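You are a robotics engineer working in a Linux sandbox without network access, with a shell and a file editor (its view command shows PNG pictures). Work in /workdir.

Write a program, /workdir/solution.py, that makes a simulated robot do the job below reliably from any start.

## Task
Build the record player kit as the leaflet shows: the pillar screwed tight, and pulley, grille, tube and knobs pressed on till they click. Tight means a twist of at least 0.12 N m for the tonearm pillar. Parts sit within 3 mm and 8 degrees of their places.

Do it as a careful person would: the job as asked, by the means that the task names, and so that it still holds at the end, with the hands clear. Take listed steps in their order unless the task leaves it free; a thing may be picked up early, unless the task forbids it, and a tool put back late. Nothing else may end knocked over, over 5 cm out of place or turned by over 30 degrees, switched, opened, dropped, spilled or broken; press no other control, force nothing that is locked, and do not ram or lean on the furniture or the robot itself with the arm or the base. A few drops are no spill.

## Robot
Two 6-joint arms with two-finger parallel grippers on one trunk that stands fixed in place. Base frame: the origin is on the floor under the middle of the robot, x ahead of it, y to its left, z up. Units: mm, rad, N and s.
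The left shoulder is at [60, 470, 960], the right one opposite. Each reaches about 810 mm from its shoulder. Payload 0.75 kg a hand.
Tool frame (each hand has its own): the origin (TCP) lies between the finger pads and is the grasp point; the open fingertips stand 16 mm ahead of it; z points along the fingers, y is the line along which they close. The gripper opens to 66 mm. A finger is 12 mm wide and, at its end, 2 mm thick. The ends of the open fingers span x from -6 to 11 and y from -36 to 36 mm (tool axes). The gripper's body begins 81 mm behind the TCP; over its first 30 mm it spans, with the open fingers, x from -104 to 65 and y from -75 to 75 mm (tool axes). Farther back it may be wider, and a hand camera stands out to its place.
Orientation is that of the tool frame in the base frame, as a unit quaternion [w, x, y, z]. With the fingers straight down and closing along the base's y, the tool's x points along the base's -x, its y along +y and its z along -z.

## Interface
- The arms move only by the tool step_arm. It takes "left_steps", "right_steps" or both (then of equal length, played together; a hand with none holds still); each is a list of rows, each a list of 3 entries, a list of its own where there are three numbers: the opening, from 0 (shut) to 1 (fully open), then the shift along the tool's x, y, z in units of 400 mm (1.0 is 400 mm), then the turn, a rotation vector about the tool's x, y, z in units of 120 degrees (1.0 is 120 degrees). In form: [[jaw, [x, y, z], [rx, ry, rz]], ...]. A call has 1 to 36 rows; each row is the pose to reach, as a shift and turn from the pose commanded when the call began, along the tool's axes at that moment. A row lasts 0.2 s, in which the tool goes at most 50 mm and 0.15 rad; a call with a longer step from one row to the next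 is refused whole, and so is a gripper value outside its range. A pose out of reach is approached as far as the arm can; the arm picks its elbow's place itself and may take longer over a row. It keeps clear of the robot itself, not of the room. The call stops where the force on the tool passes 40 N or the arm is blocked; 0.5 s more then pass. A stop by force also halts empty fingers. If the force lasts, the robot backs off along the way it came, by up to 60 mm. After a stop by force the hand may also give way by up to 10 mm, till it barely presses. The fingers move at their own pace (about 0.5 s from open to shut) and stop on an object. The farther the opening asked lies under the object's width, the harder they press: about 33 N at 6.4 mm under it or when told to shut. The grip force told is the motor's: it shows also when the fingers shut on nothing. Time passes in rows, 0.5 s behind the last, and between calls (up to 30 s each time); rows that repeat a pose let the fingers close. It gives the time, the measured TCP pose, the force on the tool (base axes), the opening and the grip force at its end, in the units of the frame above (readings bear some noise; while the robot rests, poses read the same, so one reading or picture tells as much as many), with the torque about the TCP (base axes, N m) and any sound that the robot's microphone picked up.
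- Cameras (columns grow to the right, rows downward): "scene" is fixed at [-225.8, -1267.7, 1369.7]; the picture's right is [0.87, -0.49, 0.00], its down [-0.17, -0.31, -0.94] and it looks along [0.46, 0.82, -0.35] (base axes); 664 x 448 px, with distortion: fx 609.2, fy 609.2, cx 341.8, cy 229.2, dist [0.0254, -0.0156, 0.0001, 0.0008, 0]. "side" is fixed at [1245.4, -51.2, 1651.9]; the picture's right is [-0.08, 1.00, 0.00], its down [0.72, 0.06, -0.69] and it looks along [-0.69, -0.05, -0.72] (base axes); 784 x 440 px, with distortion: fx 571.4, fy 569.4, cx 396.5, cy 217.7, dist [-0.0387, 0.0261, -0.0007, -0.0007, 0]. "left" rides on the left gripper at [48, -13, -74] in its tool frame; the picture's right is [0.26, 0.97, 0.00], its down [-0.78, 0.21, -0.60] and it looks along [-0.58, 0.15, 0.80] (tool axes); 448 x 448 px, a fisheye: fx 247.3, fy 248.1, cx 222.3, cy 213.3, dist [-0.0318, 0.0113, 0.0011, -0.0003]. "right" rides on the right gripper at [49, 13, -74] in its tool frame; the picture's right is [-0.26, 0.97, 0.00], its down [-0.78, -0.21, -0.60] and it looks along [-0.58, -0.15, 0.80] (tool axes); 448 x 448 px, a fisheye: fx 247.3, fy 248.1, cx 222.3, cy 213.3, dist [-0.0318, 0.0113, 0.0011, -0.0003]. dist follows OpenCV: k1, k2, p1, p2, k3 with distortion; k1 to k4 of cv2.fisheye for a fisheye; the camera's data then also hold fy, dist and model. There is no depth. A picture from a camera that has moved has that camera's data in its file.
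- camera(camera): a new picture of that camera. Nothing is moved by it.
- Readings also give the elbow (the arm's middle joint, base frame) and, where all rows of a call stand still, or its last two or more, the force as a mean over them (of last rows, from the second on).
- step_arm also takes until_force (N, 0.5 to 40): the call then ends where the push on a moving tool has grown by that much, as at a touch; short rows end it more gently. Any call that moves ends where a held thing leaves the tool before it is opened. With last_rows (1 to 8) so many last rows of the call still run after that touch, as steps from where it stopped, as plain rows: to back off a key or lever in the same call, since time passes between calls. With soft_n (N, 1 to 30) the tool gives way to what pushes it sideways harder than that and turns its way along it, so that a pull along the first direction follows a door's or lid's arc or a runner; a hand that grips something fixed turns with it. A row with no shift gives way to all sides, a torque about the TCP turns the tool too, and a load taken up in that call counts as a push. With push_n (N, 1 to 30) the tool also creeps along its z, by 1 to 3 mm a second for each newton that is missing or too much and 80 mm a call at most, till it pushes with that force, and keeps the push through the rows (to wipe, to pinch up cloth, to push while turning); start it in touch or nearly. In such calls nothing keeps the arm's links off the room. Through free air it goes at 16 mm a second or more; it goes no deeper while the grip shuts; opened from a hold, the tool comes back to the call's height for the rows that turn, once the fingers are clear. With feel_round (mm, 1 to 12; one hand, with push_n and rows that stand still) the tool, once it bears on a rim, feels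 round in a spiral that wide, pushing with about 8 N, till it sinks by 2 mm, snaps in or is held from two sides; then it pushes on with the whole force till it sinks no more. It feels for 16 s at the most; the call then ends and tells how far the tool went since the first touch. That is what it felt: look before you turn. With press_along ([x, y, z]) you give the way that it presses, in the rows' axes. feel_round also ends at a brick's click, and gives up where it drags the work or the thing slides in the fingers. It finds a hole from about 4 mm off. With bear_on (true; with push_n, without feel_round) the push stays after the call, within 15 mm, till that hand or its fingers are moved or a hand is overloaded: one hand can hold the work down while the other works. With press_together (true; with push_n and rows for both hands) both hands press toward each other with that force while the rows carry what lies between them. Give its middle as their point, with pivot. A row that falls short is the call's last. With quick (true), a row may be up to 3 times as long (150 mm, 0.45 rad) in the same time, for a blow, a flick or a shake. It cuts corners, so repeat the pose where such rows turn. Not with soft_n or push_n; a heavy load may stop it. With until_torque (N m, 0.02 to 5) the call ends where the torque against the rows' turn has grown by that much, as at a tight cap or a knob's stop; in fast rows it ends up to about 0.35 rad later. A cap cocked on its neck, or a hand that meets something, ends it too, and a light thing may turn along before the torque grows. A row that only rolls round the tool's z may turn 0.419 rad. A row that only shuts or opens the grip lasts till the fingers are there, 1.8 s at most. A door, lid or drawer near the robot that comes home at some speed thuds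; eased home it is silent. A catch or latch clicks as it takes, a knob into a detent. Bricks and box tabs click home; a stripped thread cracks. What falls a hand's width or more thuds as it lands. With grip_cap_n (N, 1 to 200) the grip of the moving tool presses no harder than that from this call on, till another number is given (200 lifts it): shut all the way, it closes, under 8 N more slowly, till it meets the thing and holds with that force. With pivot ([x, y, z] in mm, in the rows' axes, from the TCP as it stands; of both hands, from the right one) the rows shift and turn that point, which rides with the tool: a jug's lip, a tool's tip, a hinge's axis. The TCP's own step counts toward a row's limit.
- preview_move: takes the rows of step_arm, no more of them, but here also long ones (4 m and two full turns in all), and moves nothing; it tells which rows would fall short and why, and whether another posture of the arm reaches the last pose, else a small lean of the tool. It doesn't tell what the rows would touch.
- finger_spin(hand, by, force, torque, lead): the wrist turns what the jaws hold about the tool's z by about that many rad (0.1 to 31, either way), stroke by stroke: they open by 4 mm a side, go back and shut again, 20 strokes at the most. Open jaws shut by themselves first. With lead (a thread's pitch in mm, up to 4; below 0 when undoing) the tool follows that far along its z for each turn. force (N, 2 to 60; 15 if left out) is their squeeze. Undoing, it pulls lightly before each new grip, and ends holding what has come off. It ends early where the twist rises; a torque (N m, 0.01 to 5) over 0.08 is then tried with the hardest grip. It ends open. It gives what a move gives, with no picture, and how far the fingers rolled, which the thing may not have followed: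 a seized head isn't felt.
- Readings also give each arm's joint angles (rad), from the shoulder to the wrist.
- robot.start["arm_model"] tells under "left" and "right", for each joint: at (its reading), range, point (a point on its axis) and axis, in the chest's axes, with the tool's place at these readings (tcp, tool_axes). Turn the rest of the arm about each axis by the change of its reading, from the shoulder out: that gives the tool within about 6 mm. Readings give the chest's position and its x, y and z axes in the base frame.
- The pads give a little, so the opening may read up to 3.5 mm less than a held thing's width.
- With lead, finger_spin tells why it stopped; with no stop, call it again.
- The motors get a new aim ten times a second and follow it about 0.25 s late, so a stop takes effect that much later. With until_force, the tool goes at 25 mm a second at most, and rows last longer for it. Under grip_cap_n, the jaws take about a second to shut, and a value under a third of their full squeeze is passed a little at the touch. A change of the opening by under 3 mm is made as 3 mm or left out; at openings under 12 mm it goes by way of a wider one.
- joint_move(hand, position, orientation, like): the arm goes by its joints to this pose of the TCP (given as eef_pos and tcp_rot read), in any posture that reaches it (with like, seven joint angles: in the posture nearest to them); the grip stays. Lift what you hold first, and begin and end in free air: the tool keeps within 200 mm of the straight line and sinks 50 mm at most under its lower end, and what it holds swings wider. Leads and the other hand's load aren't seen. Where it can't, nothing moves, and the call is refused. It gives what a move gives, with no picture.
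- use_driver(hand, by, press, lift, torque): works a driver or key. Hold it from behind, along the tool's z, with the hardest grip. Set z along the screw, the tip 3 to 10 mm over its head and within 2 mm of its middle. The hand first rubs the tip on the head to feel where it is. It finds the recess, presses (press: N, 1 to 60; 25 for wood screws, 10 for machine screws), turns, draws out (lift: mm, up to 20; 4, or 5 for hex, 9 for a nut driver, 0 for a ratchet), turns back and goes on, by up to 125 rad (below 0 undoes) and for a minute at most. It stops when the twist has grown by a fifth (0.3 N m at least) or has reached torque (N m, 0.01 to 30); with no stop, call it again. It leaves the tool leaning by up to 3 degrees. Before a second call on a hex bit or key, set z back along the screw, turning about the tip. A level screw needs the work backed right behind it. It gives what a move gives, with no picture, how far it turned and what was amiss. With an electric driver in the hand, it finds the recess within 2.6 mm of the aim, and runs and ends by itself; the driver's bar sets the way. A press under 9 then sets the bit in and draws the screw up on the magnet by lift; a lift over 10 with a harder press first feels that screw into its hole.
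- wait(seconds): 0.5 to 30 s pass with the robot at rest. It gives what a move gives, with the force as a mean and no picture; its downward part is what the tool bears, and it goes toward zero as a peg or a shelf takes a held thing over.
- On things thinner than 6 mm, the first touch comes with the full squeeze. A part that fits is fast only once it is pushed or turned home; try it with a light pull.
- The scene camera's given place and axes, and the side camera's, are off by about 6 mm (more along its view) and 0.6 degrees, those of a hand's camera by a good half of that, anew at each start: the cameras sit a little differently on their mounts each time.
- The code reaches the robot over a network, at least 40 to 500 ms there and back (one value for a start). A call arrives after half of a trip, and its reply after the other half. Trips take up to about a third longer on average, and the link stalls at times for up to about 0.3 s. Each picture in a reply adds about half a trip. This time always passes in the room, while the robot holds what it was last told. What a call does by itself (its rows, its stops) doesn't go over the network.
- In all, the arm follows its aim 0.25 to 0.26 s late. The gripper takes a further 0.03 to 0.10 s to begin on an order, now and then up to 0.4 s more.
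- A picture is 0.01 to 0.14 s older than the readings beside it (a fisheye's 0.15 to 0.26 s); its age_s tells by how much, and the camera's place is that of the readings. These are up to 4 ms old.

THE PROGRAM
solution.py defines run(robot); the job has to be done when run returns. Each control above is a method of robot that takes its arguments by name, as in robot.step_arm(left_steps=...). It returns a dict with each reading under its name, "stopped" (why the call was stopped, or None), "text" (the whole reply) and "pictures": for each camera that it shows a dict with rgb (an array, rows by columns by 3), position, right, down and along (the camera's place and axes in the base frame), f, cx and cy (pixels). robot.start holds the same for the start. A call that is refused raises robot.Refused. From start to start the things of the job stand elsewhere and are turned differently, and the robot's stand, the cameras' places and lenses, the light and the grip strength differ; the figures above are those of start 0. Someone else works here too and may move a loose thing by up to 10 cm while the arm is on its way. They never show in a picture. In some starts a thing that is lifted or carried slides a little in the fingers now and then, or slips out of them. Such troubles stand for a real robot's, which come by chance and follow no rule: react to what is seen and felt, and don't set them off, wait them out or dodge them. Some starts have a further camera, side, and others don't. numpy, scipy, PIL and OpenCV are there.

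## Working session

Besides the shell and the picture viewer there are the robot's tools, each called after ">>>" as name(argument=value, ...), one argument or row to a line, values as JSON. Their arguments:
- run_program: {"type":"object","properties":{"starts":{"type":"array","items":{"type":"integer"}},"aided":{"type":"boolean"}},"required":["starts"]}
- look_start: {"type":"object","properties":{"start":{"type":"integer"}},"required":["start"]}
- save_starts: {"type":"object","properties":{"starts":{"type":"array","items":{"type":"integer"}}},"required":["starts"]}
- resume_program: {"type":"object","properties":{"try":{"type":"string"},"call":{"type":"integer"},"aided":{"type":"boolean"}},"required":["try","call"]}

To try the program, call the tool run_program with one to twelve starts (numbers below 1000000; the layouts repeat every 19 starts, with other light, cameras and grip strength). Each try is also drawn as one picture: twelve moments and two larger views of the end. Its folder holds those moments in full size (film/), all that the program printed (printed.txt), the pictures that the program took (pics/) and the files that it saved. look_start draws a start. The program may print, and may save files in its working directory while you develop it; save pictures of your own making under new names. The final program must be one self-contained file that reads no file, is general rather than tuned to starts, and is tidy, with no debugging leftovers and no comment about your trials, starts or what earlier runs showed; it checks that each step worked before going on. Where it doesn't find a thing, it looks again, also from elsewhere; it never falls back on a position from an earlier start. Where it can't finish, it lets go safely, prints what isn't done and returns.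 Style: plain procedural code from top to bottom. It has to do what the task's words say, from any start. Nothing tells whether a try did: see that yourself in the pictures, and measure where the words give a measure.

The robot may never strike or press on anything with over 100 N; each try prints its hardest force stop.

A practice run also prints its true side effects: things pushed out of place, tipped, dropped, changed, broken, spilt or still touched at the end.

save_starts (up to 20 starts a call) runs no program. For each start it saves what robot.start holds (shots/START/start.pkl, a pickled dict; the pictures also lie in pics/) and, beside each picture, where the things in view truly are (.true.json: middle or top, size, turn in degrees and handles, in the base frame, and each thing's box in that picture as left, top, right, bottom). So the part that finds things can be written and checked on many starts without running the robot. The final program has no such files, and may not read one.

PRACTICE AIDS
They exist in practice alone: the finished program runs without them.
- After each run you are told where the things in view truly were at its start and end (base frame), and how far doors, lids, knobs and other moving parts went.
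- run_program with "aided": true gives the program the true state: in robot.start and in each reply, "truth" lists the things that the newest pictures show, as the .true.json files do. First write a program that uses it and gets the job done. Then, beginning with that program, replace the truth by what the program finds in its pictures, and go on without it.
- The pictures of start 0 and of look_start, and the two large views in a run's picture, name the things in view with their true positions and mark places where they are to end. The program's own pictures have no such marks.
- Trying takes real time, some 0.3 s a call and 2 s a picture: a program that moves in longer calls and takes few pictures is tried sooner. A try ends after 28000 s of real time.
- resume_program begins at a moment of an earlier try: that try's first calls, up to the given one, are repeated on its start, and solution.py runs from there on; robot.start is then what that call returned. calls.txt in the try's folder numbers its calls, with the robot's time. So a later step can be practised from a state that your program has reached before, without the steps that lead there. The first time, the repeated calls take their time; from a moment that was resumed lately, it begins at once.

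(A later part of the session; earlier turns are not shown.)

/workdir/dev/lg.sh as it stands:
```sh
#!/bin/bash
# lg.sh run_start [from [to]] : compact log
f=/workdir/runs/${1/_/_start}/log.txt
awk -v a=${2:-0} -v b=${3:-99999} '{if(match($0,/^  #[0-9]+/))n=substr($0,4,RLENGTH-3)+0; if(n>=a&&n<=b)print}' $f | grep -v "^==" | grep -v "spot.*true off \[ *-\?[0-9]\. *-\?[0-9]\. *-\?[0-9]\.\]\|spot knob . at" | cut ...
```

>>> run_program(
  starts=[11400,11403,11404,11406,11407,11408,11412,11414,11417,11418],
  aided=true,
)

```text
start 11400: the program ran to its end; ended at 2583 s after 1930 calls; force stops 0; side effects: none; picture: runs/050_start11400/film.png
truly, at the start (base frame, mm): player plinth middle [550.0, 70.0, 772.0], turned -90.0 degrees; brass bearing bush middle [514.0, 237.0, 752.0], turned -27.0 degrees; small motor middle [444.0, 231.0, 755.0], turned -3.0 degrees; rubber idler wheel middle [511.0, -314.0, 751.0], turned -91.0 degrees; drive hub middle [447.0, 339.0, 770.0], turned 48.0 degrees; turntable platter middle [600.0, 380.0, 765.0], turned 0.0 degrees; singles adapter middle [440.0, -333.0, 751.0], turned -90.0 degrees; forked arm rest middle [590.0, -210.0, 782.0], turned -90.0 degrees; tonearm middle [547.0, -145.0, 764.0], turned -90.0 degrees; counterweight middle [519.0, -92.0, 749.0], turned -11.0 degrees; pickup cartridge middle [569.0, -262.0, 758.0], turned -180.0 degrees; small speaker middle [724.0, -314.0, 755.0], turned 152.0 degrees; motor pulley middle [623.0, -220.0, 753.0], turned 31.0 degrees; tonearm pillar middle [690.0, -222.0, 757.0], turned 114.0 degrees; speaker grille middle [590.0, -333.0, 753.0], turned -90.0 degrees; amplifier tube middle [681.0, -156.0, 756.0], turned 51.0 degrees
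truly, at the end (base frame, mm): player plinth middle [328.0, 59.0, 772.0], turned -91.0 degrees; small motor middle [295.0, 165.0, 781.0], turned -176.0 degrees; rubber idler wheel middle [313.0, 152.0, 798.0], turned -154.0 degrees; drive hub middle [329.0, 115.0, 800.0], turned -66.0 degrees; turntable platter middle [329.0, 116.0, 812.0], turned 42.0 degrees; singles adapter middle [329.0, 116.0, 822.0], turned 149.0 degrees; forked arm rest middle [299.0, 5.0, 802.0], turned -92.0 degrees; tonearm middle [336.0, 4.0, 832.0], turned -91.0 degrees; counterweight middle [416.0, 2.0, 832.0], turned 89.0 degrees; pickup cartridge middle [253.0, 6.0, 833.0], turned 88.0 degrees; small speaker middle [397.0, -55.0, 778.0], turned -85.0 degrees; motor pulley middle [295.0, 165.0, 797.0], turned 49.0 degrees; tonearm pillar middle [389.0, 3.0, 804.0], turned -107.0 degrees; speaker grille middle [397.0, -54.0, 788.0], turned 5.0 degrees; amplifier tube middle [330.0, -53.0, 804.0], turned -36.0 degrees; ribbed knob middle [285.0, -57.0, 793.0], turned -24.0 degrees

start 11403: the program ran to its end; ended at 2712 s after 1556 calls; force stops 0; side effects: none; picture: runs/050_start11403/film.png
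truly, at the start (base frame, mm): player plinth middle [550.0, -26.0, 772.0], turned -92.0 degrees; brass bearing bush middle [506.0, 450.0, 753.0], turned 101.0 degrees; small motor middle [370.0, 360.0, 755.0], turned 51.0 degrees; rubber idler wheel middle [721.0, -400.0, 745.0], turned 37.0 degrees; drive hub middle [470.0, 236.0, 770.0], turned -71.0 degrees; turntable platter middle [600.0, 280.0, 765.0], turned 0.0 degrees; singles adapter middle [410.0, -387.0, 751.0], turned 113.0 degrees; forked arm rest middle [590.0, -310.0, 782.0], turned -90.0 degrees; tonearm middle [547.0, -245.0, 764.0], turned -90.0 degrees; counterweight middle [553.0, -190.0, 752.0], turned -98.0 degrees; pickup cartridge middle [535.0, -361.0, 758.0], turned 10.0 degrees; small speaker middle [652.0, -392.0, 757.0], turned -10.0 degrees; motor pulley middle [520.0, -279.0, 753.0], turned 34.0 degrees; tonearm pillar middle [718.0, -289.0, 751.0], turned -1.0 degrees; speaker grille middle [564.0, -425.0, 753.0], turned 117.0 degrees; amplifier tube middle [705.0, -342.0, 755.0], turned -30.0 degrees
truly, at the end (base frame, mm): player plinth middle [290.0, -30.0, 772.0], turned -91.0 degrees; brass bearing bush middle [290.0, 26.0, 777.0], turned 26.0 degrees; small motor middle [255.0, 76.0, 781.0], turned 14.0 degrees; rubber idler wheel middle [273.0, 63.0, 798.0], turned -164.0 degrees; drive hub middle [290.0, 25.0, 800.0], turned -45.0 degrees; turntable platter middle [290.0, 25.0, 812.0], turned 29.0 degrees; singles adapter middle [290.0, 25.0, 822.0], turned 140.0 degrees; forked arm rest middle [261.0, -84.0, 802.0], turned -91.0 degrees; tonearm middle [298.0, -84.0, 832.0], turned -91.0 degrees; counterweight middle [378.0, -86.0, 832.0], turned 89.0 degrees;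 pickup cartridge middle [215.0, -82.0, 833.0], turned 89.0 degrees; small speaker middle [360.0, -142.0, 778.0], turned -160.0 degrees; motor pulley middle [255.0, 76.0, 797.0], turned 170.0 degrees; tonearm pillar middle [351.0, -85.0, 804.0], turned -159.0 degrees; speaker grille middle [361.0, -143.0, 788.0], turned -121.0 degrees; amplifier tube middle [294.0, -142.0, 804.0], turned 13.0 degrees

start 11404: the program ran to its end; ended at 1343 s after 976 calls; force stops 0; side effects: none; picture: runs/050_start11404/film.png
truly, at the start (base frame, mm): player plinth middle [482.0, 3.0, 772.0], turned -170.0 degrees; brass bearing bush middle [442.0, 506.0, 753.0], turned -71.0 degrees; small motor middle [480.0, 176.0, 755.0], turned -7.0 degrees; rubber idler wheel middle [515.0, -383.0, 751.0], turned -90.0 degrees; drive hub middle [370.0, 351.0, 765.0], turned -109.0 degrees; turntable platter middle [600.0, 330.0, 765.0], turned 0.0 degrees; singles adapter middle [444.0, -404.0, 751.0], turned -160.0 degrees; forked arm rest middle [590.0, -260.0, 782.0], turned -90.0 degrees; tonearm middle [547.0, -195.0, 764.0], turned -90.0 degrees; counterweight middle [550.0, -256.0, 758.0], turned -177.0 degrees; pickup cartridge middle [535.0, -319.0, 758.0], turned 159.0 degrees; small speaker middle [665.0, -383.0, 758.0], turned -90.0 degrees; motor pulley middle [564.0, -156.0, 747.0], turned 104.0 degrees; tonearm pillar middle [582.0, -353.0, 770.0], turned 9.0 degrees; speaker grille middle [590.0, -383.0, 753.0], turned -90.0 degrees; amplifier tube middle [760.0, -392.0, 751.0], turned -41.0 degrees
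truly, at the end (base frame, mm): player plinth middle [340.0, -36.0, 772.0], turned -172.0 degrees; brass bearing bush middle [394.0, -29.0, 777.0], turned 94.0 degrees; small motor middle [348.0, 164.0, 755.0], turned -23.0 degrees; rubber idler wheel middle [515.0, -383.0, 751.0], turned -90.0 degrees; drive hub middle [370.0, 351.0, 765.0], turned -109.0 degrees; turntable platter middle [600.0, 330.0, 765.0], turned 0.0 degrees; singles adapter middle [444.0, -404.0, 751.0], turned -160.0 degrees; forked arm rest middle [590.0, -260.0, 782.0], turned -90.0 degrees; tonearm middle [547.0, -195.0, 764.0], turned -90.0 degrees; counterweight middle [550.0, -256.0, 758.0], turned -177.0 degrees; pickup cartridge middle [280.0, 215.0, 748.0], turned 156.0 degrees; small speaker middle [665.0, -383.0, 758.0], turned -90.0 degrees; motor pulley middle [342.0, 149.0, 755.0], turned -23.0 degrees; tonearm pillar middle [582.0, -353.0, 770.0], turned 9.0 degrees; speaker grille middle [590.0, -383.0, 753.0], turned -90.0 degrees; amplifier tube middle [760.0, -392.0, 751.0], turned -41.0 degrees

start 11406: the program ran to its end; ended at 2443 s after 1820 calls; force stops 0; side effects: none; picture: runs/050_start11406/film.png
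truly, at the start (base frame, mm): player plinth middle [479.0, -19.0, 772.0], turned 167.0 degrees; brass bearing bush middle [470.0, 212.0, 759.0], turned -88.0 degrees; small motor middle [413.0, 131.0, 755.0], turned -136.0 degrees; rubber idler wheel middle [515.0, -433.0, 751.0], turned -90.0 degrees; drive hub middle [462.0, 326.0, 770.0], turned 166.0 degrees; turntable platter middle [600.0, 280.0, 765.0], turned 0.0 degrees; singles adapter middle [412.0, -236.0, 751.0], turned 78.0 degrees; forked arm rest middle [590.0, -310.0, 782.0], turned -90.0 degrees; tonearm middle [547.0, -245.0, 764.0], turned -90.0 degrees; counterweight middle [650.0, -337.0, 758.0], turned 140.0 degrees; pickup cartridge middle [541.0, -364.0, 758.0], turned -115.0 degrees; small speaker middle [674.0, -406.0, 758.0], turned 21.0 degrees; motor pulley middle [714.0, -333.0, 747.0], turned 89.0 degrees; tonearm pillar middle [636.0, -296.0, 757.0], turned -79.0 degrees; speaker grille middle [590.0, -433.0, 753.0], turned -90.0 degrees; amplifier tube middle [743.0, -289.0, 751.0], turned 168.0 degrees
truly, at the end (base frame, mm): player plinth middle [363.0, -27.0, 772.0], turned 165.0 degrees; brass bearing bush middle [417.0, -42.0, 777.0], turned 39.0 degrees; small motor middle [473.0, -19.0, 781.0], turned -103.0 degrees; rubber idler wheel middle [456.0, -34.0, 798.0], turned -75.0 degrees; drive hub middle [417.0, -41.0, 800.0], turned 89.0 degrees; turntable platter middle [417.0, -41.0, 812.0], turned -163.0 degrees; singles adapter middle [416.0, -41.0, 822.0], turned 85.0 degrees; forked arm rest middle [317.0, 14.0, 802.0], turned 165.0 degrees; tonearm middle [308.0, -22.0, 832.0], turned 165.0 degrees; counterweight middle [288.0, -100.0, 832.0], turned 165.0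 degrees; pickup cartridge middle [329.0, 59.0, 833.0], turned 166.0 degrees; small speaker middle [237.0, -68.0, 778.0], turned -56.0 degrees; motor pulley middle [473.0, -19.0, 797.0], turned -161.0 degrees; tonearm pillar middle [294.0, -73.0, 804.0], turned -68.0 degrees; speaker grille middle [237.0, -68.0, 788.0], turned -59.0 degrees; amplifier tube middle [254.0, -4.0, 804.0], turned 91.0 degrees

start 11407: the program ran to its end; ended at 3163 s after 2046 calls; force stops 2, the hardest at 42 N; side effects: none; picture: runs/050_start11407/film.png
truly, at the start (base frame, mm): player plinth middle [476.0, -34.0, 772.0], turned -174.0 degrees; brass bearing bush middle [502.0, 162.0, 759.0], turned 85.0 degrees; small motor middle [363.0, 219.0, 755.0], turned 101.0 degrees; rubber idler wheel middle [725.0, -335.0, 745.0], turned -46.0 degrees; drive hub middle [356.0, 308.0, 762.0], turned -52.0 degrees; turntable platter middle [600.0, 280.0, 765.0], turned 0.0 degrees; singles adapter middle [405.0, -467.0, 750.0], turned -104.0 degrees; forked arm rest middle [590.0, -310.0, 782.0], turned -90.0 degrees; tonearm middle [547.0, -245.0, 764.0], turned -90.0 degrees; counterweight middle [687.0, -255.0, 758.0], turned -56.0 degrees; pickup cartridge middle [705.0, -152.0, 748.0], turned 15.0 degrees; small speaker middle [665.0, -433.0, 758.0], turned -90.0 degrees; motor pulley middle [538.0, -382.0, 753.0], turned 32.0 degrees; tonearm pillar middle [626.0, -290.0, 757.0], turned -139.0 degrees; speaker grille middle [590.0, -433.0, 753.0], turned -90.0 degrees; amplifier tube middle [629.0, -359.0, 756.0], turned -168.0 degrees
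truly, at the end (base frame, mm): player plinth middle [335.0, -7.0, 772.0], turned -172.0 degrees; brass bearing bush middle [390.0, 1.0, 777.0], turned 70.0 degrees; small motor middle [435.0, 43.0, 781.0], turned -142.0 degrees; rubber idler wheel middle [424.0, 23.0, 798.0], turned 29.0 degrees; drive hub middle [389.0, 1.0, 800.0], turned -56.0 degrees; turntable platter middle [389.0, 1.0, 812.0], turned 38.0 degrees; singles adapter middle [389.0, 1.0, 822.0], turned -166.0 degrees; forked arm rest middle [277.0, 14.0, 802.0], turned -172.0 degrees; tonearm middle [282.0, -23.0, 832.0], turned -172.0 degrees; counterweight middle [293.0, -103.0, 832.0], turned 8.0 degrees; pickup cartridge middle [271.0, 59.0, 833.0], turned 8.0 degrees; small speaker middle [234.0, -93.0, 778.0], turned -45.0 degrees; motor pulley middle [435.0, 43.0, 797.0], turned -149.0 degrees; tonearm pillar middle [289.0, -76.0, 804.0], turned -65.0 degrees; speaker grille middle [234.0, -93.0, 788.0], turned -62.0 degrees; amplifier tube middle [225.0, -27.0, 804.0], turned -9.0 degrees

start 11408: the program ran to its end; ended at 2942 s after 1708 calls; force stops 0; side effects: none; picture: runs/050_start11408/film.png
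truly, at the start (base frame, mm): player plinth middle [550.0, 120.0, 772.0], turned -90.0 degrees; brass bearing bush middle [524.0, 535.0, 759.0], turned -157.0 degrees; small motor middle [364.0, 504.0, 755.0], turned -111.0 degrees; rubber idler wheel middle [507.0, -263.0, 751.0], turned -118.0 degrees; drive hub middle [462.0, 445.0, 770.0], turned 126.0 degrees; turntable platter middle [602.0, 413.0, 765.0], turned 0.0 degrees; singles adapter middle [440.0, -283.0, 751.0], turned -90.0 degrees; forked arm rest middle [590.0, -160.0, 782.0], turned -90.0 degrees; tonearm middle [522.0, -77.0, 755.0], turned -106.0 degrees; counterweight middle [546.0, -135.0, 758.0], turned 53.0 degrees; pickup cartridge middle [590.0, -220.0, 760.0], turned -90.0 degrees; small speaker middle [722.0, -235.0, 751.0], turned 73.0 degrees; motor pulley middle [533.0, -205.0, 753.0], turned 32.0 degrees; tonearm pillar middle [687.0, -119.0, 757.0], turned 36.0 degrees; speaker grille middle [590.0, -283.0, 753.0], turned -90.0 degrees; amplifier tube middle [672.0, -57.0, 754.0], turned 74.0 degrees
truly, at the end (base frame, mm): player plinth middle [289.0, 90.0, 772.0], turned -91.0 degrees; brass bearing bush middle [290.0, 145.0, 777.0], turned 152.0 degrees; small motor middle [255.0, 196.0, 781.0], turned 128.0 degrees; rubber idler wheel middle [274.0, 183.0, 798.0], turned 61.0 degrees; drive hub middle [290.0, 146.0, 800.0], turned 171.0 degrees; turntable platter middle [290.0, 146.0, 812.0], turned 42.0 degrees; singles adapter middle [290.0, 146.0, 822.0], turned 145.0 degrees; forked arm rest middle [259.0, 36.0, 802.0], turned 88.0 degrees; tonearm middle [297.0, 35.0, 832.0], turned -91.0 degrees; counterweight middle [378.0, 33.0, 832.0], turned 89.0 degrees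; pickup cartridge middle [214.0, 36.0, 834.0], turned -92.0 degrees; small speaker middle [358.0, -23.0, 778.0], turned -149.0 degrees; motor pulley middle [255.0, 196.0, 797.0], turned 157.0 degrees; tonearm pillar middle [350.0, 34.0, 804.0], turned -26.0 degrees; speaker grille middle [358.0, -24.0, 788.0], turned 7.0 degrees; amplifier tube middle [291.0, -22.0, 804.0], turned 11.0 degrees

start 11412: the program ran to its end; ended at 2478 s after 1860 calls; force stops 0; side effects: none; picture: runs/050_start11412/film.png
truly, at the start (base frame, mm): player plinth middle [550.0, 20.0, 772.0], turned -90.0 degrees; brass bearing bush middle [464.0, 415.0, 759.0], turned 160.0 degrees; small motor middle [449.0, 243.0, 767.0], turned -84.0 degrees; rubber idler wheel middle [515.0, -383.0, 751.0], turned -90.0 degrees; drive hub middle [436.0, 359.0, 770.0], turned 154.0 degrees; turntable platter middle [600.0, 344.0, 765.0], turned 6.0 degrees; singles adapter middle [454.0, -393.0, 751.0], turned 19.0 degrees; forked arm rest middle [590.0, -260.0, 782.0], turned -90.0 degrees; tonearm middle [547.0, -195.0, 764.0], turned -90.0 degrees; counterweight middle [671.0, -173.0, 758.0], turned -147.0 degrees; pickup cartridge middle [625.0, -240.0, 758.0], turned 169.0 degrees; small speaker middle [665.0, -383.0, 758.0], turned -90.0 degrees; motor pulley middle [515.0, -320.0, 753.0], turned -90.0 degrees; tonearm pillar middle [595.0, -149.0, 751.0], turned 80.0 degrees; speaker grille middle [590.0, -383.0, 753.0], turned -90.0 degrees; amplifier tube middle [563.0, -307.0, 757.0], turned 56.0 degrees
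truly, at the end (base frame, mm): player plinth middle [291.0, -16.0, 772.0], turned -90.0 degrees; brass bearing bush middle [291.0, 40.0, 777.0], turned 127.0 degrees; small motor middle [256.0, 90.0, 781.0], turned -55.0 degrees; rubber idler wheel middle [274.0, 77.0, 798.0], turned 6.0 degrees; drive hub middle [291.0, 39.0, 800.0], turned 131.0 degrees; turntable platter middle [291.0, 39.0, 812.0], turned -152.0 degrees; singles adapter middle [291.0, 39.0, 822.0], turned 70.0 degrees; forked arm rest middle [262.0, -71.0, 802.0], turned -89.0 degrees; tonearm middle [299.0, -72.0, 832.0], turned -89.0 degrees; counterweight middle [380.0, -70.0, 832.0], turned 91.0 degrees; pickup cartridge middle [216.0, -73.0, 833.0], turned -89.0 degrees; small speaker middle [362.0, -128.0, 778.0], turned -24.0 degrees; motor pulley middle [256.0, 90.0, 797.0], turned -126.0 degrees; tonearm pillar middle [352.0, -71.0, 804.0], turned -151.0 degrees; speaker grille middle [362.0, -128.0, 788.0], turned 12.0 degrees; amplifier tube middle [295.0, -128.0, 804.0], turned -83.0 degrees

start 11414: the program ran to its end; ended at 2128 s after 1545 calls; force stops 0; side effects: none; picture: runs/050_start11414/film.png
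truly, at the start (base frame, mm): player plinth middle [550.0, -30.0, 772.0], turned -90.0 degrees; brass bearing bush middle [387.0, 363.0, 752.0], turned 116.0 degrees; small motor middle [495.0, 137.0, 761.0], turned -105.0 degrees; rubber idler wheel middle [508.0, -407.0, 751.0], turned -84.0 degrees; drive hub middle [372.0, 214.0, 764.0], turned 112.0 degrees; turntable platter middle [600.0, 280.0, 765.0], turned 0.0 degrees; singles adapter middle [443.0, -420.0, 751.0], turned 90.0 degrees; forked arm rest middle [590.0, -310.0, 782.0], turned -90.0 degrees; tonearm middle [547.0, -245.0, 764.0], turned -90.0 degrees; counterweight middle [632.0, -323.0, 758.0], turned -99.0 degrees; pickup cartridge middle [620.0, -195.0, 751.0], turned 69.0 degrees; small speaker middle [665.0, -433.0, 758.0], turned -90.0 degrees; motor pulley middle [545.0, -205.0, 747.0], turned -76.0 degrees; tonearm pillar middle [715.0, -384.0, 755.0], turned -50.0 degrees; speaker grille middle [590.0, -433.0, 753.0], turned -90.0 degrees; amplifier tube middle [521.0, -268.0, 756.0], turned 120.0 degrees
truly, at the end (base frame, mm): player plinth middle [301.0, -44.0, 772.0], turned -89.0 degrees; brass bearing bush middle [300.0, 11.0, 777.0], turned 44.0 degrees; small motor middle [263.0, 61.0, 781.0], turned -135.0 degrees; rubber idler wheel middle [283.0, 48.0, 798.0], turned -36.0 degrees; drive hub middle [300.0, 11.0, 800.0], turned 135.0 degrees; turntable platter middle [300.0, 12.0, 812.0], turned 30.0 degrees; singles adapter middle [300.0, 12.0, 822.0], turned 163.0 degrees; forked arm rest middle [274.0, -100.0, 802.0], turned -89.0 degrees; tonearm middle [311.0, -99.0, 832.0], turned -88.0 degrees; counterweight middle [392.0, -97.0, 832.0], turned 92.0 degrees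; pickup cartridge middle [228.0, -102.0, 833.0], turned 91.0 degrees; small speaker middle [375.0, -154.0, 778.0], turned -39.0 degrees; tonearm pillar middle [364.0, -98.0, 804.0], turned -102.0 degrees; speaker grille middle [375.0, -155.0, 788.0], turned 24.0 degrees; amplifier tube middle [308.0, -156.0, 804.0], turned 87.0 degrees; ribbed knob middle [263.0, -161.0, 793.0], turned -124.0 degrees

start 11417: the program ran to its end; ended at 2892 s after 2089 calls; force stops 0; side effects: none; picture: runs/050_start11417/film.png
truly, at the start (base frame, mm): player plinth middle [550.0, -30.0, 772.0], turned -90.0 degrees; brass bearing bush middle [404.0, 379.0, 759.0], turned -4.0 degrees; small motor middle [638.0, 137.0, 761.0], turned -13.0 degrees; rubber idler wheel middle [515.0, -433.0, 751.0], turned -90.0 degrees; drive hub middle [432.0, 324.0, 770.0], turned -160.0 degrees; turntable platter middle [591.0, 282.0, 765.0], turned 3.0 degrees; singles adapter middle [406.0, -468.0, 750.0], turned -165.0 degrees; forked arm rest middle [590.0, -310.0, 782.0], turned -90.0 degrees; tonearm middle [560.0, -248.0, 757.0], turned -110.0 degrees; counterweight middle [515.0, -309.0, 758.0], turned -90.0 degrees; pickup cartridge middle [715.0, -310.0, 750.0], turned 151.0 degrees; small speaker middle [665.0, -433.0, 758.0], turned -90.0 degrees; motor pulley middle [692.0, -228.0, 753.0], turned 95.0 degrees; tonearm pillar middle [550.0, -352.0, 758.0], turned 141.0 degrees; speaker grille middle [590.0, -433.0, 753.0], turned -90.0 degrees; amplifier tube middle [670.0, -335.0, 757.0], turned 47.0 degrees
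truly, at the end (base frame, mm): player plinth middle [337.0, -40.0, 772.0], turned -87.0 degrees; brass bearing bush middle [334.0, 15.0, 777.0], turned -44.0 degrees; small motor middle [296.0, 64.0, 781.0], turned -155.0 degrees; rubber idler wheel middle [315.0, 51.0, 798.0], turned 13.0 degrees; drive hub middle [334.0, 15.0, 800.0], turned -97.0 degrees; turntable platter middle [334.0, 15.0, 812.0], turned 31.0 degrees; singles adapter middle [334.0, 15.0, 822.0], turned -120.0 degrees; forked arm rest middle [312.0, -97.0, 802.0], turned -87.0 degrees; tonearm middle [348.0, -95.0, 832.0], turned -86.0 degrees; counterweight middle [428.0, -89.0, 832.0], turned 94.0 degrees; pickup cartridge middle [265.0, -102.0, 834.0], turned 94.0 degrees; small speaker middle [414.0, -148.0, 778.0], turned 24.0 degrees; motor pulley middle [296.0, 64.0, 797.0], turned -120.0 degrees; tonearm pillar middle [401.0, -92.0, 804.0], turned -73.0 degrees; speaker grille middle [414.0, -148.0, 788.0], turned 20.0 degrees; amplifier tube middle [347.0, -152.0, 804.0], turned -88.0 degrees

start 11418: the program ran to its end; ended at 2372 s after 1807 calls; force stops 0; side effects: none; picture: runs/050_start11418/film.png
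truly, at the start (base frame, mm): player plinth middle [506.0, -33.0, 772.0], turned 176.0 degrees; brass bearing bush middle [693.0, 166.0, 759.0], turned 160.0 degrees; small motor middle [488.0, 169.0, 766.0], turned 123.0 degrees; rubber idler wheel middle [510.0, -407.0, 751.0], turned -174.0 degrees; drive hub middle [449.0, 287.0, 777.0], turned -91.0 degrees; turntable platter middle [609.0, 284.0, 765.0], turned -1.0 degrees; singles adapter middle [440.0, -433.0, 751.0], turned -90.0 degrees; forked arm rest middle [590.0, -310.0, 782.0], turned -90.0 degrees; tonearm middle [547.0, -245.0, 764.0], turned -90.0 degrees; counterweight middle [679.0, -241.0, 758.0], turned 114.0 degrees; pickup cartridge middle [677.0, -286.0, 758.0], turned -11.0 degrees; small speaker middle [665.0, -433.0, 758.0], turned -90.0 degrees; motor pulley middle [555.0, -333.0, 753.0], turned 177.0 degrees; tonearm pillar middle [549.0, -292.0, 757.0], turned 2.0 degrees; speaker grille middle [590.0, -433.0, 753.0], turned -90.0 degrees; amplifier tube middle [691.0, -330.0, 757.0], turned -113.0 degrees
truly, at the end (base frame, mm): player plinth middle [352.0, -15.0, 772.0], turned 168.0 degrees; brass bearing bush middle [406.0, -27.0, 777.0], turned -154.0 degrees; small motor middle [462.0, -1.0, 781.0], turned -160.0 degrees; rubber idler wheel middle [446.0, -17.0, 798.0], turned 45.0 degrees; drive hub middle [406.0, -27.0, 800.0], turned -108.0 degrees; turntable platter middle [406.0, -28.0, 812.0], turned 3.0 degrees; singles adapter middle [406.0, -28.0, 823.0], turned -97.0 degrees; forked arm rest middle [304.0, 24.0, 802.0], turned 168.0 degrees; tonearm middle [297.0, -12.0, 832.0], turned 168.0 degrees; counterweight middle [280.0, -91.0, 832.0], turned 168.0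 degrees; pickup cartridge middle [314.0, 69.0, 834.0], turned 167.0 degrees; small speaker middle [227.0, -63.0, 778.0], turned -39.0 degrees; motor pulley middle [462.0, -1.0, 797.0], turned 153.0 degrees; tonearm pillar middle [286.0, -65.0, 804.0], turned -123.0 degrees; speaker grille middle [228.0, -63.0, 788.0], turned -69.0 degrees; amplifier tube middle [241.0, 3.0, 804.0], turned 61.0 degrees
```

```bash
cd /workdir; python3 dev/sum.py 050
```

```text
11400 L0 platter: call 1928, clock 2577, cpu 290, real 4104 | 239:spot pillar NOT FOUND; 308:motor is not where it was; 324:fingers missed the motor; 412:fingers missed the motor; 536:motor is not held as it should be; 1169:fingers missed the pillar; The record player is built. | picks {'motor': 5, 'speaker': 2} | off {}
11403 L3 platter: call 1554, clock 2704, cpu 226, real 4296 | The record player is built. | picks {'bush': 2} | off {}
11404 L4 pulley: call 974, clock 1338, cpu 154, real 1859 | 212:spot pillar NOT FOUND; 729:pulley is not where it was; 745:fingers missed the pulley; 946:pulley is not where it was; Not done: pulley, idler, hub, platter, a | picks {'bush': 2, 'pulley': 7} | off {}
11406 L6 platter: call 1818, clock 2434, cpu 286, real 3874 | 143:spot platter t1 true off [-12 11 0] t0; 170:spot bush t2 true off [-11 9 -1] t0; 170:spot cartridge t0 true off [4 10 0] t0; 183:spot hub t43 true off [-15 7 -0] t44; 183:spot grille t1 true off [5 11 -0] t0; 183:spot tonearm t0 true off [1 10 1] t0; 183:spot rest t0 true off [2 11 1] t0; 183:spot pulley t90 true off [3 14 0] t90; 183:spot speaker t0 true off [4 13 0] t2; 183:spot tube t91 true off [2 15 -0] t92; 225:spot pillar t90 true off [2 12 -1] t90; 225:spot counterweight t89 true off [3 13 -0] t63; 303:spot cartridge t74 true off [-12 3 -0] t74;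 719:platter has turned in the fingers; 782:spot platter t1 true off [-16 4 -1] t0; The record player is built. | picks {'pulley': 2, 'platter': 2, 'cartridge': 2} | off {}
11407 L7 platter: call 2043, clock 3156, cpu 276, real 5019 | 583:FORCESTOP; 1896:FORCESTOP; The record player is built. | picks {'hub': 2, 'cartridge': 2} | off {}
11408 L8 platter: call 1706, clock 2933, cpu 291, real 4755 | 672:inspect adapter NOT SEEN; 1163:tube couldn't be taken as it lay; The record player is built. | picks {'tube': 3} | off {}
11412 L12 platter: call 1858, clock 2473, cpu 295, real 4351 | 208:FORCESTOP; 716:pillar is not where it was; 1069:cartridge is not where it was; 1160:cartridge doesn't go in; The record player is built. | picks {'pillar': 3, 'cartridge': 3} | off {}
11414 L14 platter: call 1543, clock 2123, cpu 225, real 3498 | 242:motor is not where it was; The record player is built. | picks {'motor': 2} | off {}
11417 L17 platter: call 2086, clock 2885, cpu 341, real 4480 | 227:FORCESTOP; 1029:counterweight doesn't go in; 1172:fingers missed the cartridge; 1235:cartridge is not held as it should be; 1743:knob 2 is upside down; 1852:knob 2 is upside down; The record player is built. | picks {'motor': 2, 'tonearm': 2, 'counterweight': 2, 'cartridge': 4, 'knob 2': 3} | off {'cartridge': ([3.0, -1.0, 1.0], 4)}
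11418 L18 platter: call 1805, clock 2366, cpu 252, real 3907 | 170:cartridge is not where it was; 216:cartridge is not held as it should be; 419:bush is not where it was; The record player is built. | picks {'bush': 2} | off {}
```

```bash
cd /workdir; dev/lg.sh 050_11404 420 1000 | cut -c1-520; cat dev/sum.py
```

```text
#427 inspect motor 0.33 at [-105 -35.8 0.5] err [0.4 -0.4 0.5] TRUE [-104.1 -36.9 1 ] tilt 0; 
#427 pick bush left w16/16 pitch 120 lean 58 cost 7.9 at [438 509 754] t178 off [4 -3 -1] t180; #438 grasp seen 0.45 miss [0.5 -0.3 0.7] width 15.0; #439 put stop [246 132] lean 49; #443 held 0.41 moved [-3.4 -1 0.6] w 15.0 tilt 74/73; 
#451 pick bush right w28/28 pitch 52 lean 23 cost 1.5 at [248 136 752] t71 off [-2 2 38] t73; #466 grasp seen 0.46 miss [-0.5 -0.2 1.1] width 26.9; #467 put seat lean 52; #471 held 0.37 moved [0.4 -0.4 0.8] w 26.9 tilt 0/1; #475 held 0.42 moved [0.2 -0.2 0.5] w 26.9 tilt 0/1; entry [0.4 0.5 -3.1] [-4.8, -3.4, 4.8]; #484 the right went: [-0.5, -1.5, -7.4]; felt [-0.2 -0.8 -9.9] [1.5, 2.2, -2.9]; left [0.2 0 7.8] [-5.3, -7.3, 7.9]; 
#500 inspect bush 0.43 at [-54.7 0.3 4.8] err [0.4 9.3 1 ] TRUE [-54.6 -0.4 6 ] tilt 2; pressed 48 [-1.3 -3.1 -3.5] [5.9, 7.8, 34.5]; 
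#538 inspect bush 0.58 at [-54.6 0.3 0.5] err [0.5 5 3.9] TRUE [-54.4 0.6 2 ] tilt 6; pressed 36 [1 0.5 -4.3] [4.4, 6.8, 32.2]; 
#577 inspect bush 0.35 at [-54.8 0.2 -4.3] err [0.3 0.2 2.4] TRUE [-54.6 -0.4 -3 ] tilt 1; 
#577 pick pulley right w14/14 pitch 8 lean 7 cost 0.4 at [569 -152 747] t3 off [-5 -4 0] t0; #590 grasp seen 0.39 miss [-0.4 -0.5 0.6] width 12.6; #591 put seat lean 8; #595 held 0.37 moved [-0.3 0.2 -0.3] w 12.6 tilt 0/1; #599 held 0.29 moved [-0.3 0.1 -0.3] w 12.6 tilt 1/1; entry [-0.6 -0.4 -8.3] [3.0, 3.5, 1.0]; left [0.2 0.3 -0.2] [3.6, 3.7, 9.0]; 
#624 inspect pulley 0.20 at [-105 -36.4 17.3] err [0.6 0.3 1.1] TRUE [-104.1 -36.9 18 ] tilt 0; pressed 36 [-1.6 0.2 -0.8] [4.7, -7.0, 30.7]; 
#663 inspect pulley 0.24 at [-105.1 -36.1 17.3] err [0.3 0.3 0.5] TRUE [-104 -35.9 18 ] tilt 0; pressed 40 [-1.5 0.4 -0.9] [9.4, -10.9, 35.2]; #689 heard: snap; 
#702 inspect pulley 0.24 at [-104.8 -36.4 16.3] err [0.6 -0.7 1.8] TRUE [-104.1 -36.9 17 ] tilt 0; 
#702 pick pulley left w14/14 pitch 135 lean 46 cost 7.8 at [440 17 796] t178 off [-2 -2 1] t0; #716 grasp seen 0.30 miss [-0.3 -0.4 0.1] width 12.6; #717 put stop [350 155] lean 45; #721 held 0.29 moved [0 1 -0.4] w 12.6 tilt 90/90; 
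#729 pick pulley left w14/14 pitch 60 lean 30 cost 2.1 at [344 152 747] t90 off [-1 0 40] t90; 
Setback: the pulley is not where it was; 
#735 locate_plinth [341.5 -35.4] yaw -170.9; 
#745 pick pulley left w14/14 pitch 45 lean 42 cost 1.5 at [342 150 753] t85 off [-1 -1 4] t81; 
Setback: the fingers missed the pulley; 
#760 locate_plinth [342.2 -35.6] yaw -171.2; 
#822 candidates pulley [0.27]; #836 examine pulley 0.30; 
#836 pick pulley left w14/14 pitch 45 lean 38 cost 1.4 at [332 128 757] t81 off [-1 -2 0] t81; #848 grasp seen 0.26 miss [0.5 0.2 2.1] width 12.9; #849 put seat lean 45; #853 held 0.24 moved [0.1 -1.2 -0.6] w 12.9 tilt 0/1; #857 held 0.24 moved [0.1 -0 0 ] w 12.9 tilt 1/2; entry [0.4 -1.2 5.3] [2.6, 0.4, 4.6]; #863 the left went: [-0.4, 0.3, -17.9]: SANK; felt [-0.3 -0.5 -12.4] [0.8, 0.7, -0.3]; left [0.3 -0.7 -1.3] [-6.4, 7.8, 7.9]; 
#884 inspect pulley 0.24 at [-104.9 -36.3 16.7] err [0.5 -0.3 0.9] TRUE [-104.1 -36.9 17 ] tilt 0; pressed 40 [1 -0.1 -0.3] [8.9, -11.2, 36.8]; 
#923 inspect pulley 0.27 at [-105 -36.1 16.4] err [0.3 -0.6 0.7] TRUE [-104.1 -36.9 17 ] tilt 0; 
#923 pick pulley left w14/14 pitch 120 lean 59 cost 7.7 at [440 17 796] t179 off [-2 -2 1] t0; #933 grasp seen 0.28 miss [0.6 -0.1 0.8] width 12.9; #934 put stop [342 145] lean 30; #938 held 0.33 moved [0.3 -0.5 -0 ] w 12.9 tilt 90/90; 
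#946 pick pulley left w14/14 pitch 60 lean 30 cost 2.1 at [344 152 747] t90 off [2 -2 42] t90; 
Setback: the pulley is not where it was; 
#952 locate_plinth [342.3 -35.3] yaw -171.3; 
#962 candidates pulley [0.22]; #975 examine pulley 0.24; Not done: pulley, idler, hub, platter, adapter, rest, pillar, tonearm, counterweight, cartridge, tube, speaker, grille, knob 1, knob 2; 
# sum.py run [starts]: anomalies only
import sys,glob,re,numpy as np
NOM={'motor':(-105,-36,1),'bush':(-55,0,-3),'pulley':(-105,-36,17),'idler':(-92,-17,18),'hub':(-55,0,20),'platter':(-55,0,32),'adapter':(-55,0,42),'rest':(55,-28,22),'pillar':(55,62,24),'tonearm':(55,9,52),'counterweight':(55,89,52),'cartridge':(55,-74,53),'tube':(112,5,24),'speaker':(112,72,-2),'grille':(112,72,8)}
for d in sorted(glob.glob(f'/workdir/runs/{sys.argv[1]}_start*')):
    s=d.split('start')[1]
    if sys.argv[2:] and s not in sys.argv[2:]: continue
    L=open(d+'/log.txt').read().split('\n');o=[];last={};n=0;picks={};ins={}
    for l in L:
        m=re.match(r'  #(\d+) (.*)',l)
        if m: n,l=int(m[1]),m[2]
        l=re.sub(r' +',' ',l).replace('[ ','[').replace('. ',' ').replace('.]',']')
        m=re.match(r'inspect (knob \d|\w+) .*?(?:TRUE \[(.*)\] tilt (\d+))?$',l)
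        if m:
            ins[m[1]]=ins.get(m[1],0)+1
            if m[2]: last[m[1]]=(np.array(m[2].split(),float)-NOM[m[1]],int(m[3]))
        m=re.match(r'plan_pick (knob \d|\w+)',l)
        if m: picks[m[1]]=picks.get(m[1],0)+1
        if l.startswith('Setback'): o.append('%d:%s'%(n,l[13:70]))
        elif 'NOT SEEN' in l or 'NOT FOUND' in l: o.append('%d:%s'%(n,l.split('TRUE')[0].split('true')[0].strip()))
        elif l.startswith('spot') and re.search(r'off \[.*\d\d.*\]',l): o.append('%d:%s'%(n,re.sub(r' at \[.*?\]','',l)))
        elif 'limit' in l or 'blocked' in l: o.append('%d:FORCESTOP'%n)
        elif 'out of reach' in l: o.append('%d:reach'%n)
        elif 'heard' in l and not re.search('heard: (snap|click)$',l): o.append('%d:%s'%(n,l[l.find('heard'):][:30]))
        elif l.startswith(('Not done','The record','Stopped','CRASH')): o.append(l[:40])
    ck=[l for l in L if l.startswith('==')]
    print(s,'L%d'%(int(s)%19),ck[-1][3:] if ck else '','|','; '.join(o),'| picks',{k:v for k,v in picks.items() if v>1+(k in('pillar','tube'))},'| off',{k:(v.round().tolist(),t) for k,(v,t) in last.items() if np.linalg.norm(v)>2.5 or (t>4 and k!='counterweight')})
```

```bash
cd /workdir; dev/lg.sh 050_11417 900 2100 | cut -c1-560
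```

```text
#912 inspect pillar 0.12 at [55.2 61.9 23.4] err [0.3 0.2 0.6] TRUE [55.3 62.2 24 ] tilt 0; 
#912 pick tonearm right w22/22 pitch 7 lean 30 cost 1.1 at [563 -252 757] t34 off [-3 4 -0] t35; #926 grasp seen 0.32 miss [0.4 0.4 1.4] width 20.7; #927 put seat lean 7; #931 held 0.39 moved [-0.3 -0.9 -0.4] w 20.7 tilt 1/2; #935 held 0.36 moved [0.1 0.1 -0.1] w 20.7 tilt 0/2; entry [0.6 0.1 -5.8] [0.3, -0.1, 1.8]; left [0.8 0.1 -1.2] [0.2, -0.3, 7.0]; 
#962 inspect tonearm 0.42 at [54.8 9.2 51.1] err [0.3 0.1 0.1] TRUE [54.6 9.2 52 ] tilt 0; 
#962 pick counterweight right w24/24 pitch 90 lean 1 cost 0.2 at [519 -313 758] t89 off [-4 5 -0] t7; #975 grasp seen 0.30 miss [-0.3 -0.2 -0.3] width 22.9; #976 put seat lean 0; #980 held 0.25 moved [1 0.7 0.1] w 22.9 tilt 88/8; #984 held 0.29 moved [1.4 -2 3.5] w 22.9 tilt 88/8; entry [-2.5 -2.9 1.1] [16.6, 8.0, -3.7]; #1002 the right went: [-2.3, -0.5, 6.1]; felt [-4.3 -3.6 6.4] [-0.7, -1.3, -1.8]; left [21.1 -7.9 5.9] [12.0, 5.0, -2.0]; #1011 held 0.28 moved [2.8 0.2 -0.1] w 22.9 tilt 87/9; entry [-3.2 -3.3 0.8] [13.0, 5.0, -2.9]; #1029 the right wen
Setback: the counterweight doesn't go in; #1034 held 0.38 moved [1.1 0.3 -0.1] w 22.8 tilt 89/6; #1043 put_aside ok; 
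#1045 locate_plinth [342.1 -42.6] yaw -87.3; 
#1055 inspect tonearm 0.34 at [15.8 26.2 48.6] err [42.8 -2.4 4.2] TRUE [16.4 26.2 49 ] tilt 5; 
#1055 pick tonearm right w22/22 pitch 7 lean 3 cost 0.5 at [368 -58 829] t4 off [-4 3 0] t5; #1066 grasp seen 0.49 miss [-0.5 0 1 ] width 20.7; #1067 put seat lean 7; #1071 held 0.28 moved [-2.2 -0.4 0.3] w 20.5 tilt 3/1; #1075 held 0.29 moved [0.1 -0.1 0.2] w 20.5 tilt 0/3; entry [0.5 0.3 -5.2] [0.7, 1.2, 1.4]; left [0.7 0.2 -1.2] [3.2, 3.0, 8.1]; 
#1101 inspect tonearm 0.41 at [55.1 9 51 ] err [0.1 -0 0.3] TRUE [55.5 8.1 52 ] tilt 0; 
#1111 pick counterweight right w24/24 pitch 83 lean 7 cost 0.3 at [284 -315 753] t90 off [-4 2 -1] t34; #1123 grasp seen 0.27 miss [0.2 -0.6 0.8] width 22.8; #1124 put seat lean 8; #1128 held 0.35 moved [2 -0.4 -0 ] w 22.8 tilt 93/33; #1132 held 0.32 moved [0.2 0.1 -0.1] w 22.8 tilt 91/34; entry [-7.3 -0.9 0.1] [6.1, 5.9, -2.1]; left [0.5 -0.5 1.1] [10.1, 7.6, -3.8]; 
#1162 inspect tonearm 0.37 at [54.5 8.6 50.6] err [0.6 -0.4 0.4] TRUE [54.5 8.2 52 ] tilt 0; 
#1172 inspect counterweight 0.50 at [55.3 88.8 50.6] err [0.4 0.2 1 ] TRUE [55.7 88.2 52 ] tilt 33; 
#1172 pick cartridge right w24/43 pitch 22 lean 52 cost 8.8 at [718 -315 750] t74 off [-3 5 0] t73; 
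Setback: the fingers missed the cartridge; #1188 track_plinth NONE; 
#1192 locate_plinth [341.3 -44.2] yaw -87.3; 
#1201 inspect tonearm 0.43 at [54.5 8.5 50.9] err [0.7 -0.1 0.4] TRUE [54.5 8.2 52 ] tilt 0; 
#1211 inspect counterweight 0.44 at [55.4 88.8 51.1] err [0.4 0.3 0.5] TRUE [55.7 88.2 52 ] tilt 33; 
#1222 pick cartridge right w24/43 pitch 105 lean 31 cost 7.4 at [725 -321 748] t74 off [-3 5 -0] t74; #1235 grasp seen 0.46 miss [0.3 0 -0.1] width 27.6; 
Setback: the cartridge is not held as it should be; #1240 held 0.03 moved [0.1 -0 -0.3] w 27.4 tilt 74/80; #1250 put_aside ok; #1252 track_plinth NONE; 
#1256 locate_plinth [342 -43.7] yaw -87.3; 
#1265 inspect tonearm 0.44 at [54.5 8.5 51 ] err [0.7 -0 0.3] TRUE [54.5 8.2 52 ] tilt 0; 
#1275 inspect counterweight 0.51 at [55.4 88.7 51.1] err [0.2 0.2 0.7] TRUE [55.7 88.2 52 ] tilt 33; 
#1285 pick cartridge right w24/24 pitch 82 lean 7 cost 4.9 at [277 -310 748] t75 off [-4 3 -0] t74; #1295 grasp seen 0.44 miss [0.1 0.6 0.1] width 23.0; #1296 put stop [281 -314] lean 9; #1300 held 0.50 moved [3.1 -0.2 0.2] w 23.0 tilt 71/73; 
#1319 inspect tonearm 0.44 at [54.6 8.5 51.1] err [0.7 0.1 0.3] TRUE [54.5 8.2 52 ] tilt 0; 
#1330 inspect counterweight 0.50 at [55.5 88.7 51.2] err [0.3 0.2 0.7] TRUE [55.7 88.2 52 ] tilt 33; 
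#1330 pick cartridge right w24/24 pitch 45 lean 29 cost 2.1 at [280 -312 748] t74 off [-5 3 -0] t74; #1340 grasp seen 0.48 miss [-0.4 -1.2 0.2] width 23.0; #1341 put seat lean 45; #1359 held 0.41 moved [0.1 0 0.3] w 23.0 tilt 0/1; #1363 held 0.43 moved [0.1 -0 0.3] w 23.0 tilt 1/0; entry [0.2 0.5 -2.4] [-1.4, -1.1, 6.0]; #1372 the right went: [0.3, -3.0, -4.6]; felt [0.2 -2.5 -6.6] [-0.7, -1.8, 1.1]; left [0 -0.1 4.4] [-2.9, -2.6, 7.1]; pressed 36 [-0.4 -4.2 0.3] [2.7, 4.3, 27.8]; 
#1411 inspect tonearm 0.31 at [56.5 8.7 51.2] err [1.5 0.2 1 ] TRUE [56.5 8.1 52 ] tilt 0; 
#1421 inspect counterweight 0.49 at [53.8 89 50.7] err [0.7 0.3 1 ] TRUE [53.7 88.3 52 ] tilt 38; 
#1431 inspect cartridge 0.49 at [60 -74.4 52.7] err [0.9 0.7 3.6] TRUE [59.1 -75.2 54 ] tilt 4; 
#1431 pick tube right w20/20 pitch 105 lean 15 cost 6.0 at [674 -340 757] t90 off [-4 5 0] t92; #1447 grasp seen 0.39 miss [-0.1 -0.4 2.1] width 19.1; #1448 put stop [271 -291] lean 14; #1452 held 0.38 moved [-1.6 -1.3 -0.4] w 19.1 tilt 92/92; 
#1462 pick tube right w22/22 pitch 52 lean 39 cost 1.7 at [280 -312 751] t91 off [-6 2 41] t92; #1477 grasp seen 0.27 miss [0.1 -0.2 0 ] width 20.7; #1478 put seat lean 52; #1483 held 0.23 moved [1.7 0.2 0.3] w 20.2 tilt 2/1; #1487 held 0.20 moved [0.1 0.2 -0.1] w 20.2 tilt 1/2; entry [0.3 -0.6 -5.2] [-2.0, -2.3, 2.3]; left [0.5 0.1 4.1] [-4.8, -6.2, 9.1]; 
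#1509 inspect tube 0.37 at [111.3 4.8 23.6] err [0.7 1.1 2.9] TRUE [112.4 4.1 25 ] tilt 0; #1521 grasp seen 0.37 miss [0.1 -0.3 1 ] width 19.1; #1524 heard: snap; pressed 20 [1.2 -2.4 -3.4] [2.7, 0.7, 14.8]; 
#1537 inspect tube 0.40 at [111.3 5.3 22.8] err [0.8 0.3 2.8] TRUE [112.4 4.1 24 ] tilt 0; 
#1537 pick speaker right w42/42 pitch 8 lean 6 cost 0.5 at [668 -437 758] t1 off [-3 4 0] t0; #1550 grasp seen 0.48 miss [-0.5 0.4 0.2] width 40.3; #1551 put seat lean 8; #1555 held 0.57 moved [-0.8 0.7 0.5] w 40.3 tilt 1/2; #1559 held 0.50 moved [-0.3 -0 0.1] w 40.6 tilt 1/1; entry [-0.3 0.4 -5 ] [1.1, 1.0, 2.5]; left [0.1 0.5 4.8] [-2.6, -3.6, 11.1]; 
#1583 inspect speaker 0.67 at [111.7 72.1 -2.4] err [0.2 0.1 0.2] TRUE [111.9 71.2 -2 ] tilt 0; 
#1583 pick grille right w50/50 pitch 0 lean 1 cost 0.4 at [593 -437 753] t1 off [-3 4 -0] t0; #1594 grasp seen 0.54 miss [-0.1 1.6 -0 ] width 48.8; #1595 put seat lean 0; #1599 held 0.51 moved [-0.3 0.1 0.5] w 48.8 tilt 0/1; #1604 held 0.66 moved [-0 -0.1 0.1] w 48.8 tilt 0/1; entry [-0.3 0.5 -5.9] [0.1, -0.5, 1.5]; left [0.1 0.7 0.9] [-0.1, -1.0, 11.5]; 
#1628 inspect grille 0.60 at [112.2 72 8.3] err [0.2 0.3 0.4] TRUE [112.9 71.2 9 ] tilt 0; #1644 heard: snap; pressed 28 [0.1 0.1 -1.3] [1.0, 0.7, 20.8]; 
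#1657 inspect grille 0.62 at [112.1 71.9 8 ] err [0.1 -0 0.4] TRUE [111.9 71.2 8 ] tilt 0; 
#1657 pick knob 1 right w22/22 pitch 15 lean 16 cost 0.5 at [400 -276 752] t28; #1668 grasp seen 0.41 miss [-0.5 0.1 0.6] width 22.0; #1669 put seat lean 15; #1673 held 0.55 moved [-0.1 1.4 -1.3] w 22.0 tilt 0/None; #1677 held 0.54 moved [-0.1 -0 0 ] w 22.0 tilt 1/None; entry [0.2 0.1 -6 ] [1.0, 1.7, 1.4]; left [1.1 0.4 2.3] [-2.5, -5.1, 14.1]; 
#1700 inspect knob 1 0.58 at [117.8 -39.6 11.8] err [0.9 0.8 2.9] None; #1714 heard: snap; pressed 24 [1.3 0.2 0.3] [0.8, -0.4, 16.9]; 
#1727 inspect knob 1 0.55 at [117.4 -39.7 10.9] err [0.5 -0.1 2.5] None; 
#1727 pick knob 2 right w22/22 pitch 0 lean 0 cost 0.2 at [500 -386 754] t0; #1737 grasp seen 0.49 miss [0.9 0.6 1.2] width 21.8; #1738 put seat lean 0; #1743 held 0.36 moved [-0 0.2 0.8] w 21.8 tilt 0/None; 
Setback: the knob 2 is upside down; #1746 held 0.54 moved [0.1 -0.1 0.1] w 21.8 tilt 0/None; #1755 put_aside ok; 
#1757 locate_plinth [342 -42.3] yaw -87.4; 
#1767 inspect platter 0.50 at [-54.7 0.3 31.1] err [0.5 1.1 0.3] TRUE [-55.1 -0.1 32 ] tilt 0; 
#1778 inspect adapter 0.53 at [-55 0.5 41.2] err [0.3 -0.4 2.7] TRUE [-55.1 -0.1 42 ] tilt 0; 
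#1788 inspect rest 0.49 at [56 -27.9 20.9] err [1 -0.1 1.5] TRUE [55.6 -27.9 22 ] tilt 1; 
#1797 inspect tonearm 0.40 at [56.4 8.9 51.1] err [1.4 0.1 0.8] TRUE [56.5 8.1 52 ] tilt 0; 
#1807 inspect counterweight 0.45 at [54.2 89.3 51.1] err [0.4 0.4 0.8] TRUE [53.7 88.3 52 ] tilt 38; 
#1817 inspect cartridge 0.60 at [59.3 -74.4 52.5] err [0.6 0.9 4.5] TRUE [58.1 -75.1 54 ] tilt 4; 
#1827 inspect tube 0.38 at [111.5 4.4 22.9] err [0.8 0.4 3 ] TRUE [112.4 4.1 24 ] tilt 0; 
#1836 pick knob 2 right w22/22 pitch 7 lean 7 cost 0.2 at [298 -312 748] t0; #1847 grasp seen 0.47 miss [-0 0.2 0.4] width 21.8; #1848 put seat lean 7; #1852 held 0.19 moved [-0 0.1 0.1] w 21.8 tilt 0/None; 
Setback: the knob 2 is upside down; #1855 held 0.52 moved [-0 0 -0] w 21.8 tilt 0/None; #1864 put_aside ok; #1866 track_plinth NONE; 
#1870 locate_plinth [341.5 -43.1] yaw -87.4; 
#1879 inspect platter 0.62 at [-54.6 0.3 31.3] err [0.5 1.3 0.3] TRUE [-55.1 -0.1 32 ] tilt 0; 
#1889 inspect adapter 0.57 at [-54.9 0.5 41.4] err [0.4 -0.4 1.4] TRUE [-55.1 -0.1 42 ] tilt 0; 
#1899 inspect rest 0.50 at [56 -27.9 20.7] err [1 -0.3 1.5] TRUE [55.6 -27.9 22 ] tilt 1; 
#1909 inspect tonearm 0.34 at [56.3 9 51.2] err [1.3 0.2 0.5] TRUE [56.5 8.1 52 ] tilt 0; 
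#1918 inspect counterweight 0.55 at [54.2 89.2 51.4] err [0.3 0.2 0.6] TRUE [53.7 88.3 52 ] tilt 38; 
#1928 inspect cartridge 0.59 at [59.1 -74.5 52.7] err [0.6 1 3.8] TRUE [58.1 -75.1 54 ] tilt 4; 
#1938 inspect tube 0.37 at [112.7 4.2 23.1] err [1 0.6 3.2] TRUE [112.4 4.1 24 ] tilt 0; 
#1948 pick knob 2 right w22/22 pitch 7 lean 7 cost 0.2 at [296 -311 748] t0; #1958 grasp seen 0.60 miss [-0.5 0.8 0.3] width 22.0; #1959 put seat lean 7; #1963 held 0.19 moved [-0 0.2 0.2] w 22.0 tilt 0/None; #1967 held 0.22 moved [-0.1 0.1 -0.1] w 22.0 tilt 0/None; entry [-0.2 -0.4 -6 ] [1.2, 0.0, 2.1]; left [0 0.3 0.7] [-0.7, -1.0, 8.1]; 
#1990 inspect knob 2 0.61 at [117.1 -83.8 11.6] err [0.2 0.6 1.8] None; #2006 heard: snap; pressed 32 [0.2 -0.3 0.2] [1.2, 1.9, 24.7]; 
#2019 inspect knob 2 0.63 at [117.4 -83.9 10.6] err [0.4 -0.4 1.7] None; 
#2029 inspect platter 0.57 at [-54.6 0.2 31.4] err [0.5 1.4 0.1] TRUE [-55.1 -0.1 32 ] tilt 0; 
#2039 inspect adapter 0.57 at [-55.1 0.7 41.2] err [0.7 -0.7 2.3] TRUE [-55.1 -0.1 42 ] tilt 0; 
#2048 inspect rest 0.54 at [56 -27.8 20.3] err [1.1 -0.7 1 ] TRUE [55.6 -27.9 22 ] tilt 1; 
#2058 inspect tonearm 0.39 at [56.3 8.9 51.1] err [1.3 0.1 0.6] TRUE [55.5 8.1 52 ] tilt 0; 
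#2068 inspect counterweight 0.48 at [54.3 89.2 51.3] err [0.6 0.3 0.6] TRUE [53.7 88.3 52 ] tilt 38; 
#2078 inspect cartridge 0.58 at [58.8 -74.6 52.4] err [0.6 1.1 4.2] TRUE [58.1 -75.1 54 ] tilt 4; 
#2087 inspect tube 0.39 at [111.4 4.9 23.1] err [0.6 0.6 2.7] TRUE [112.4 4.1 24 ] tilt 0; The record player is built.; 
```

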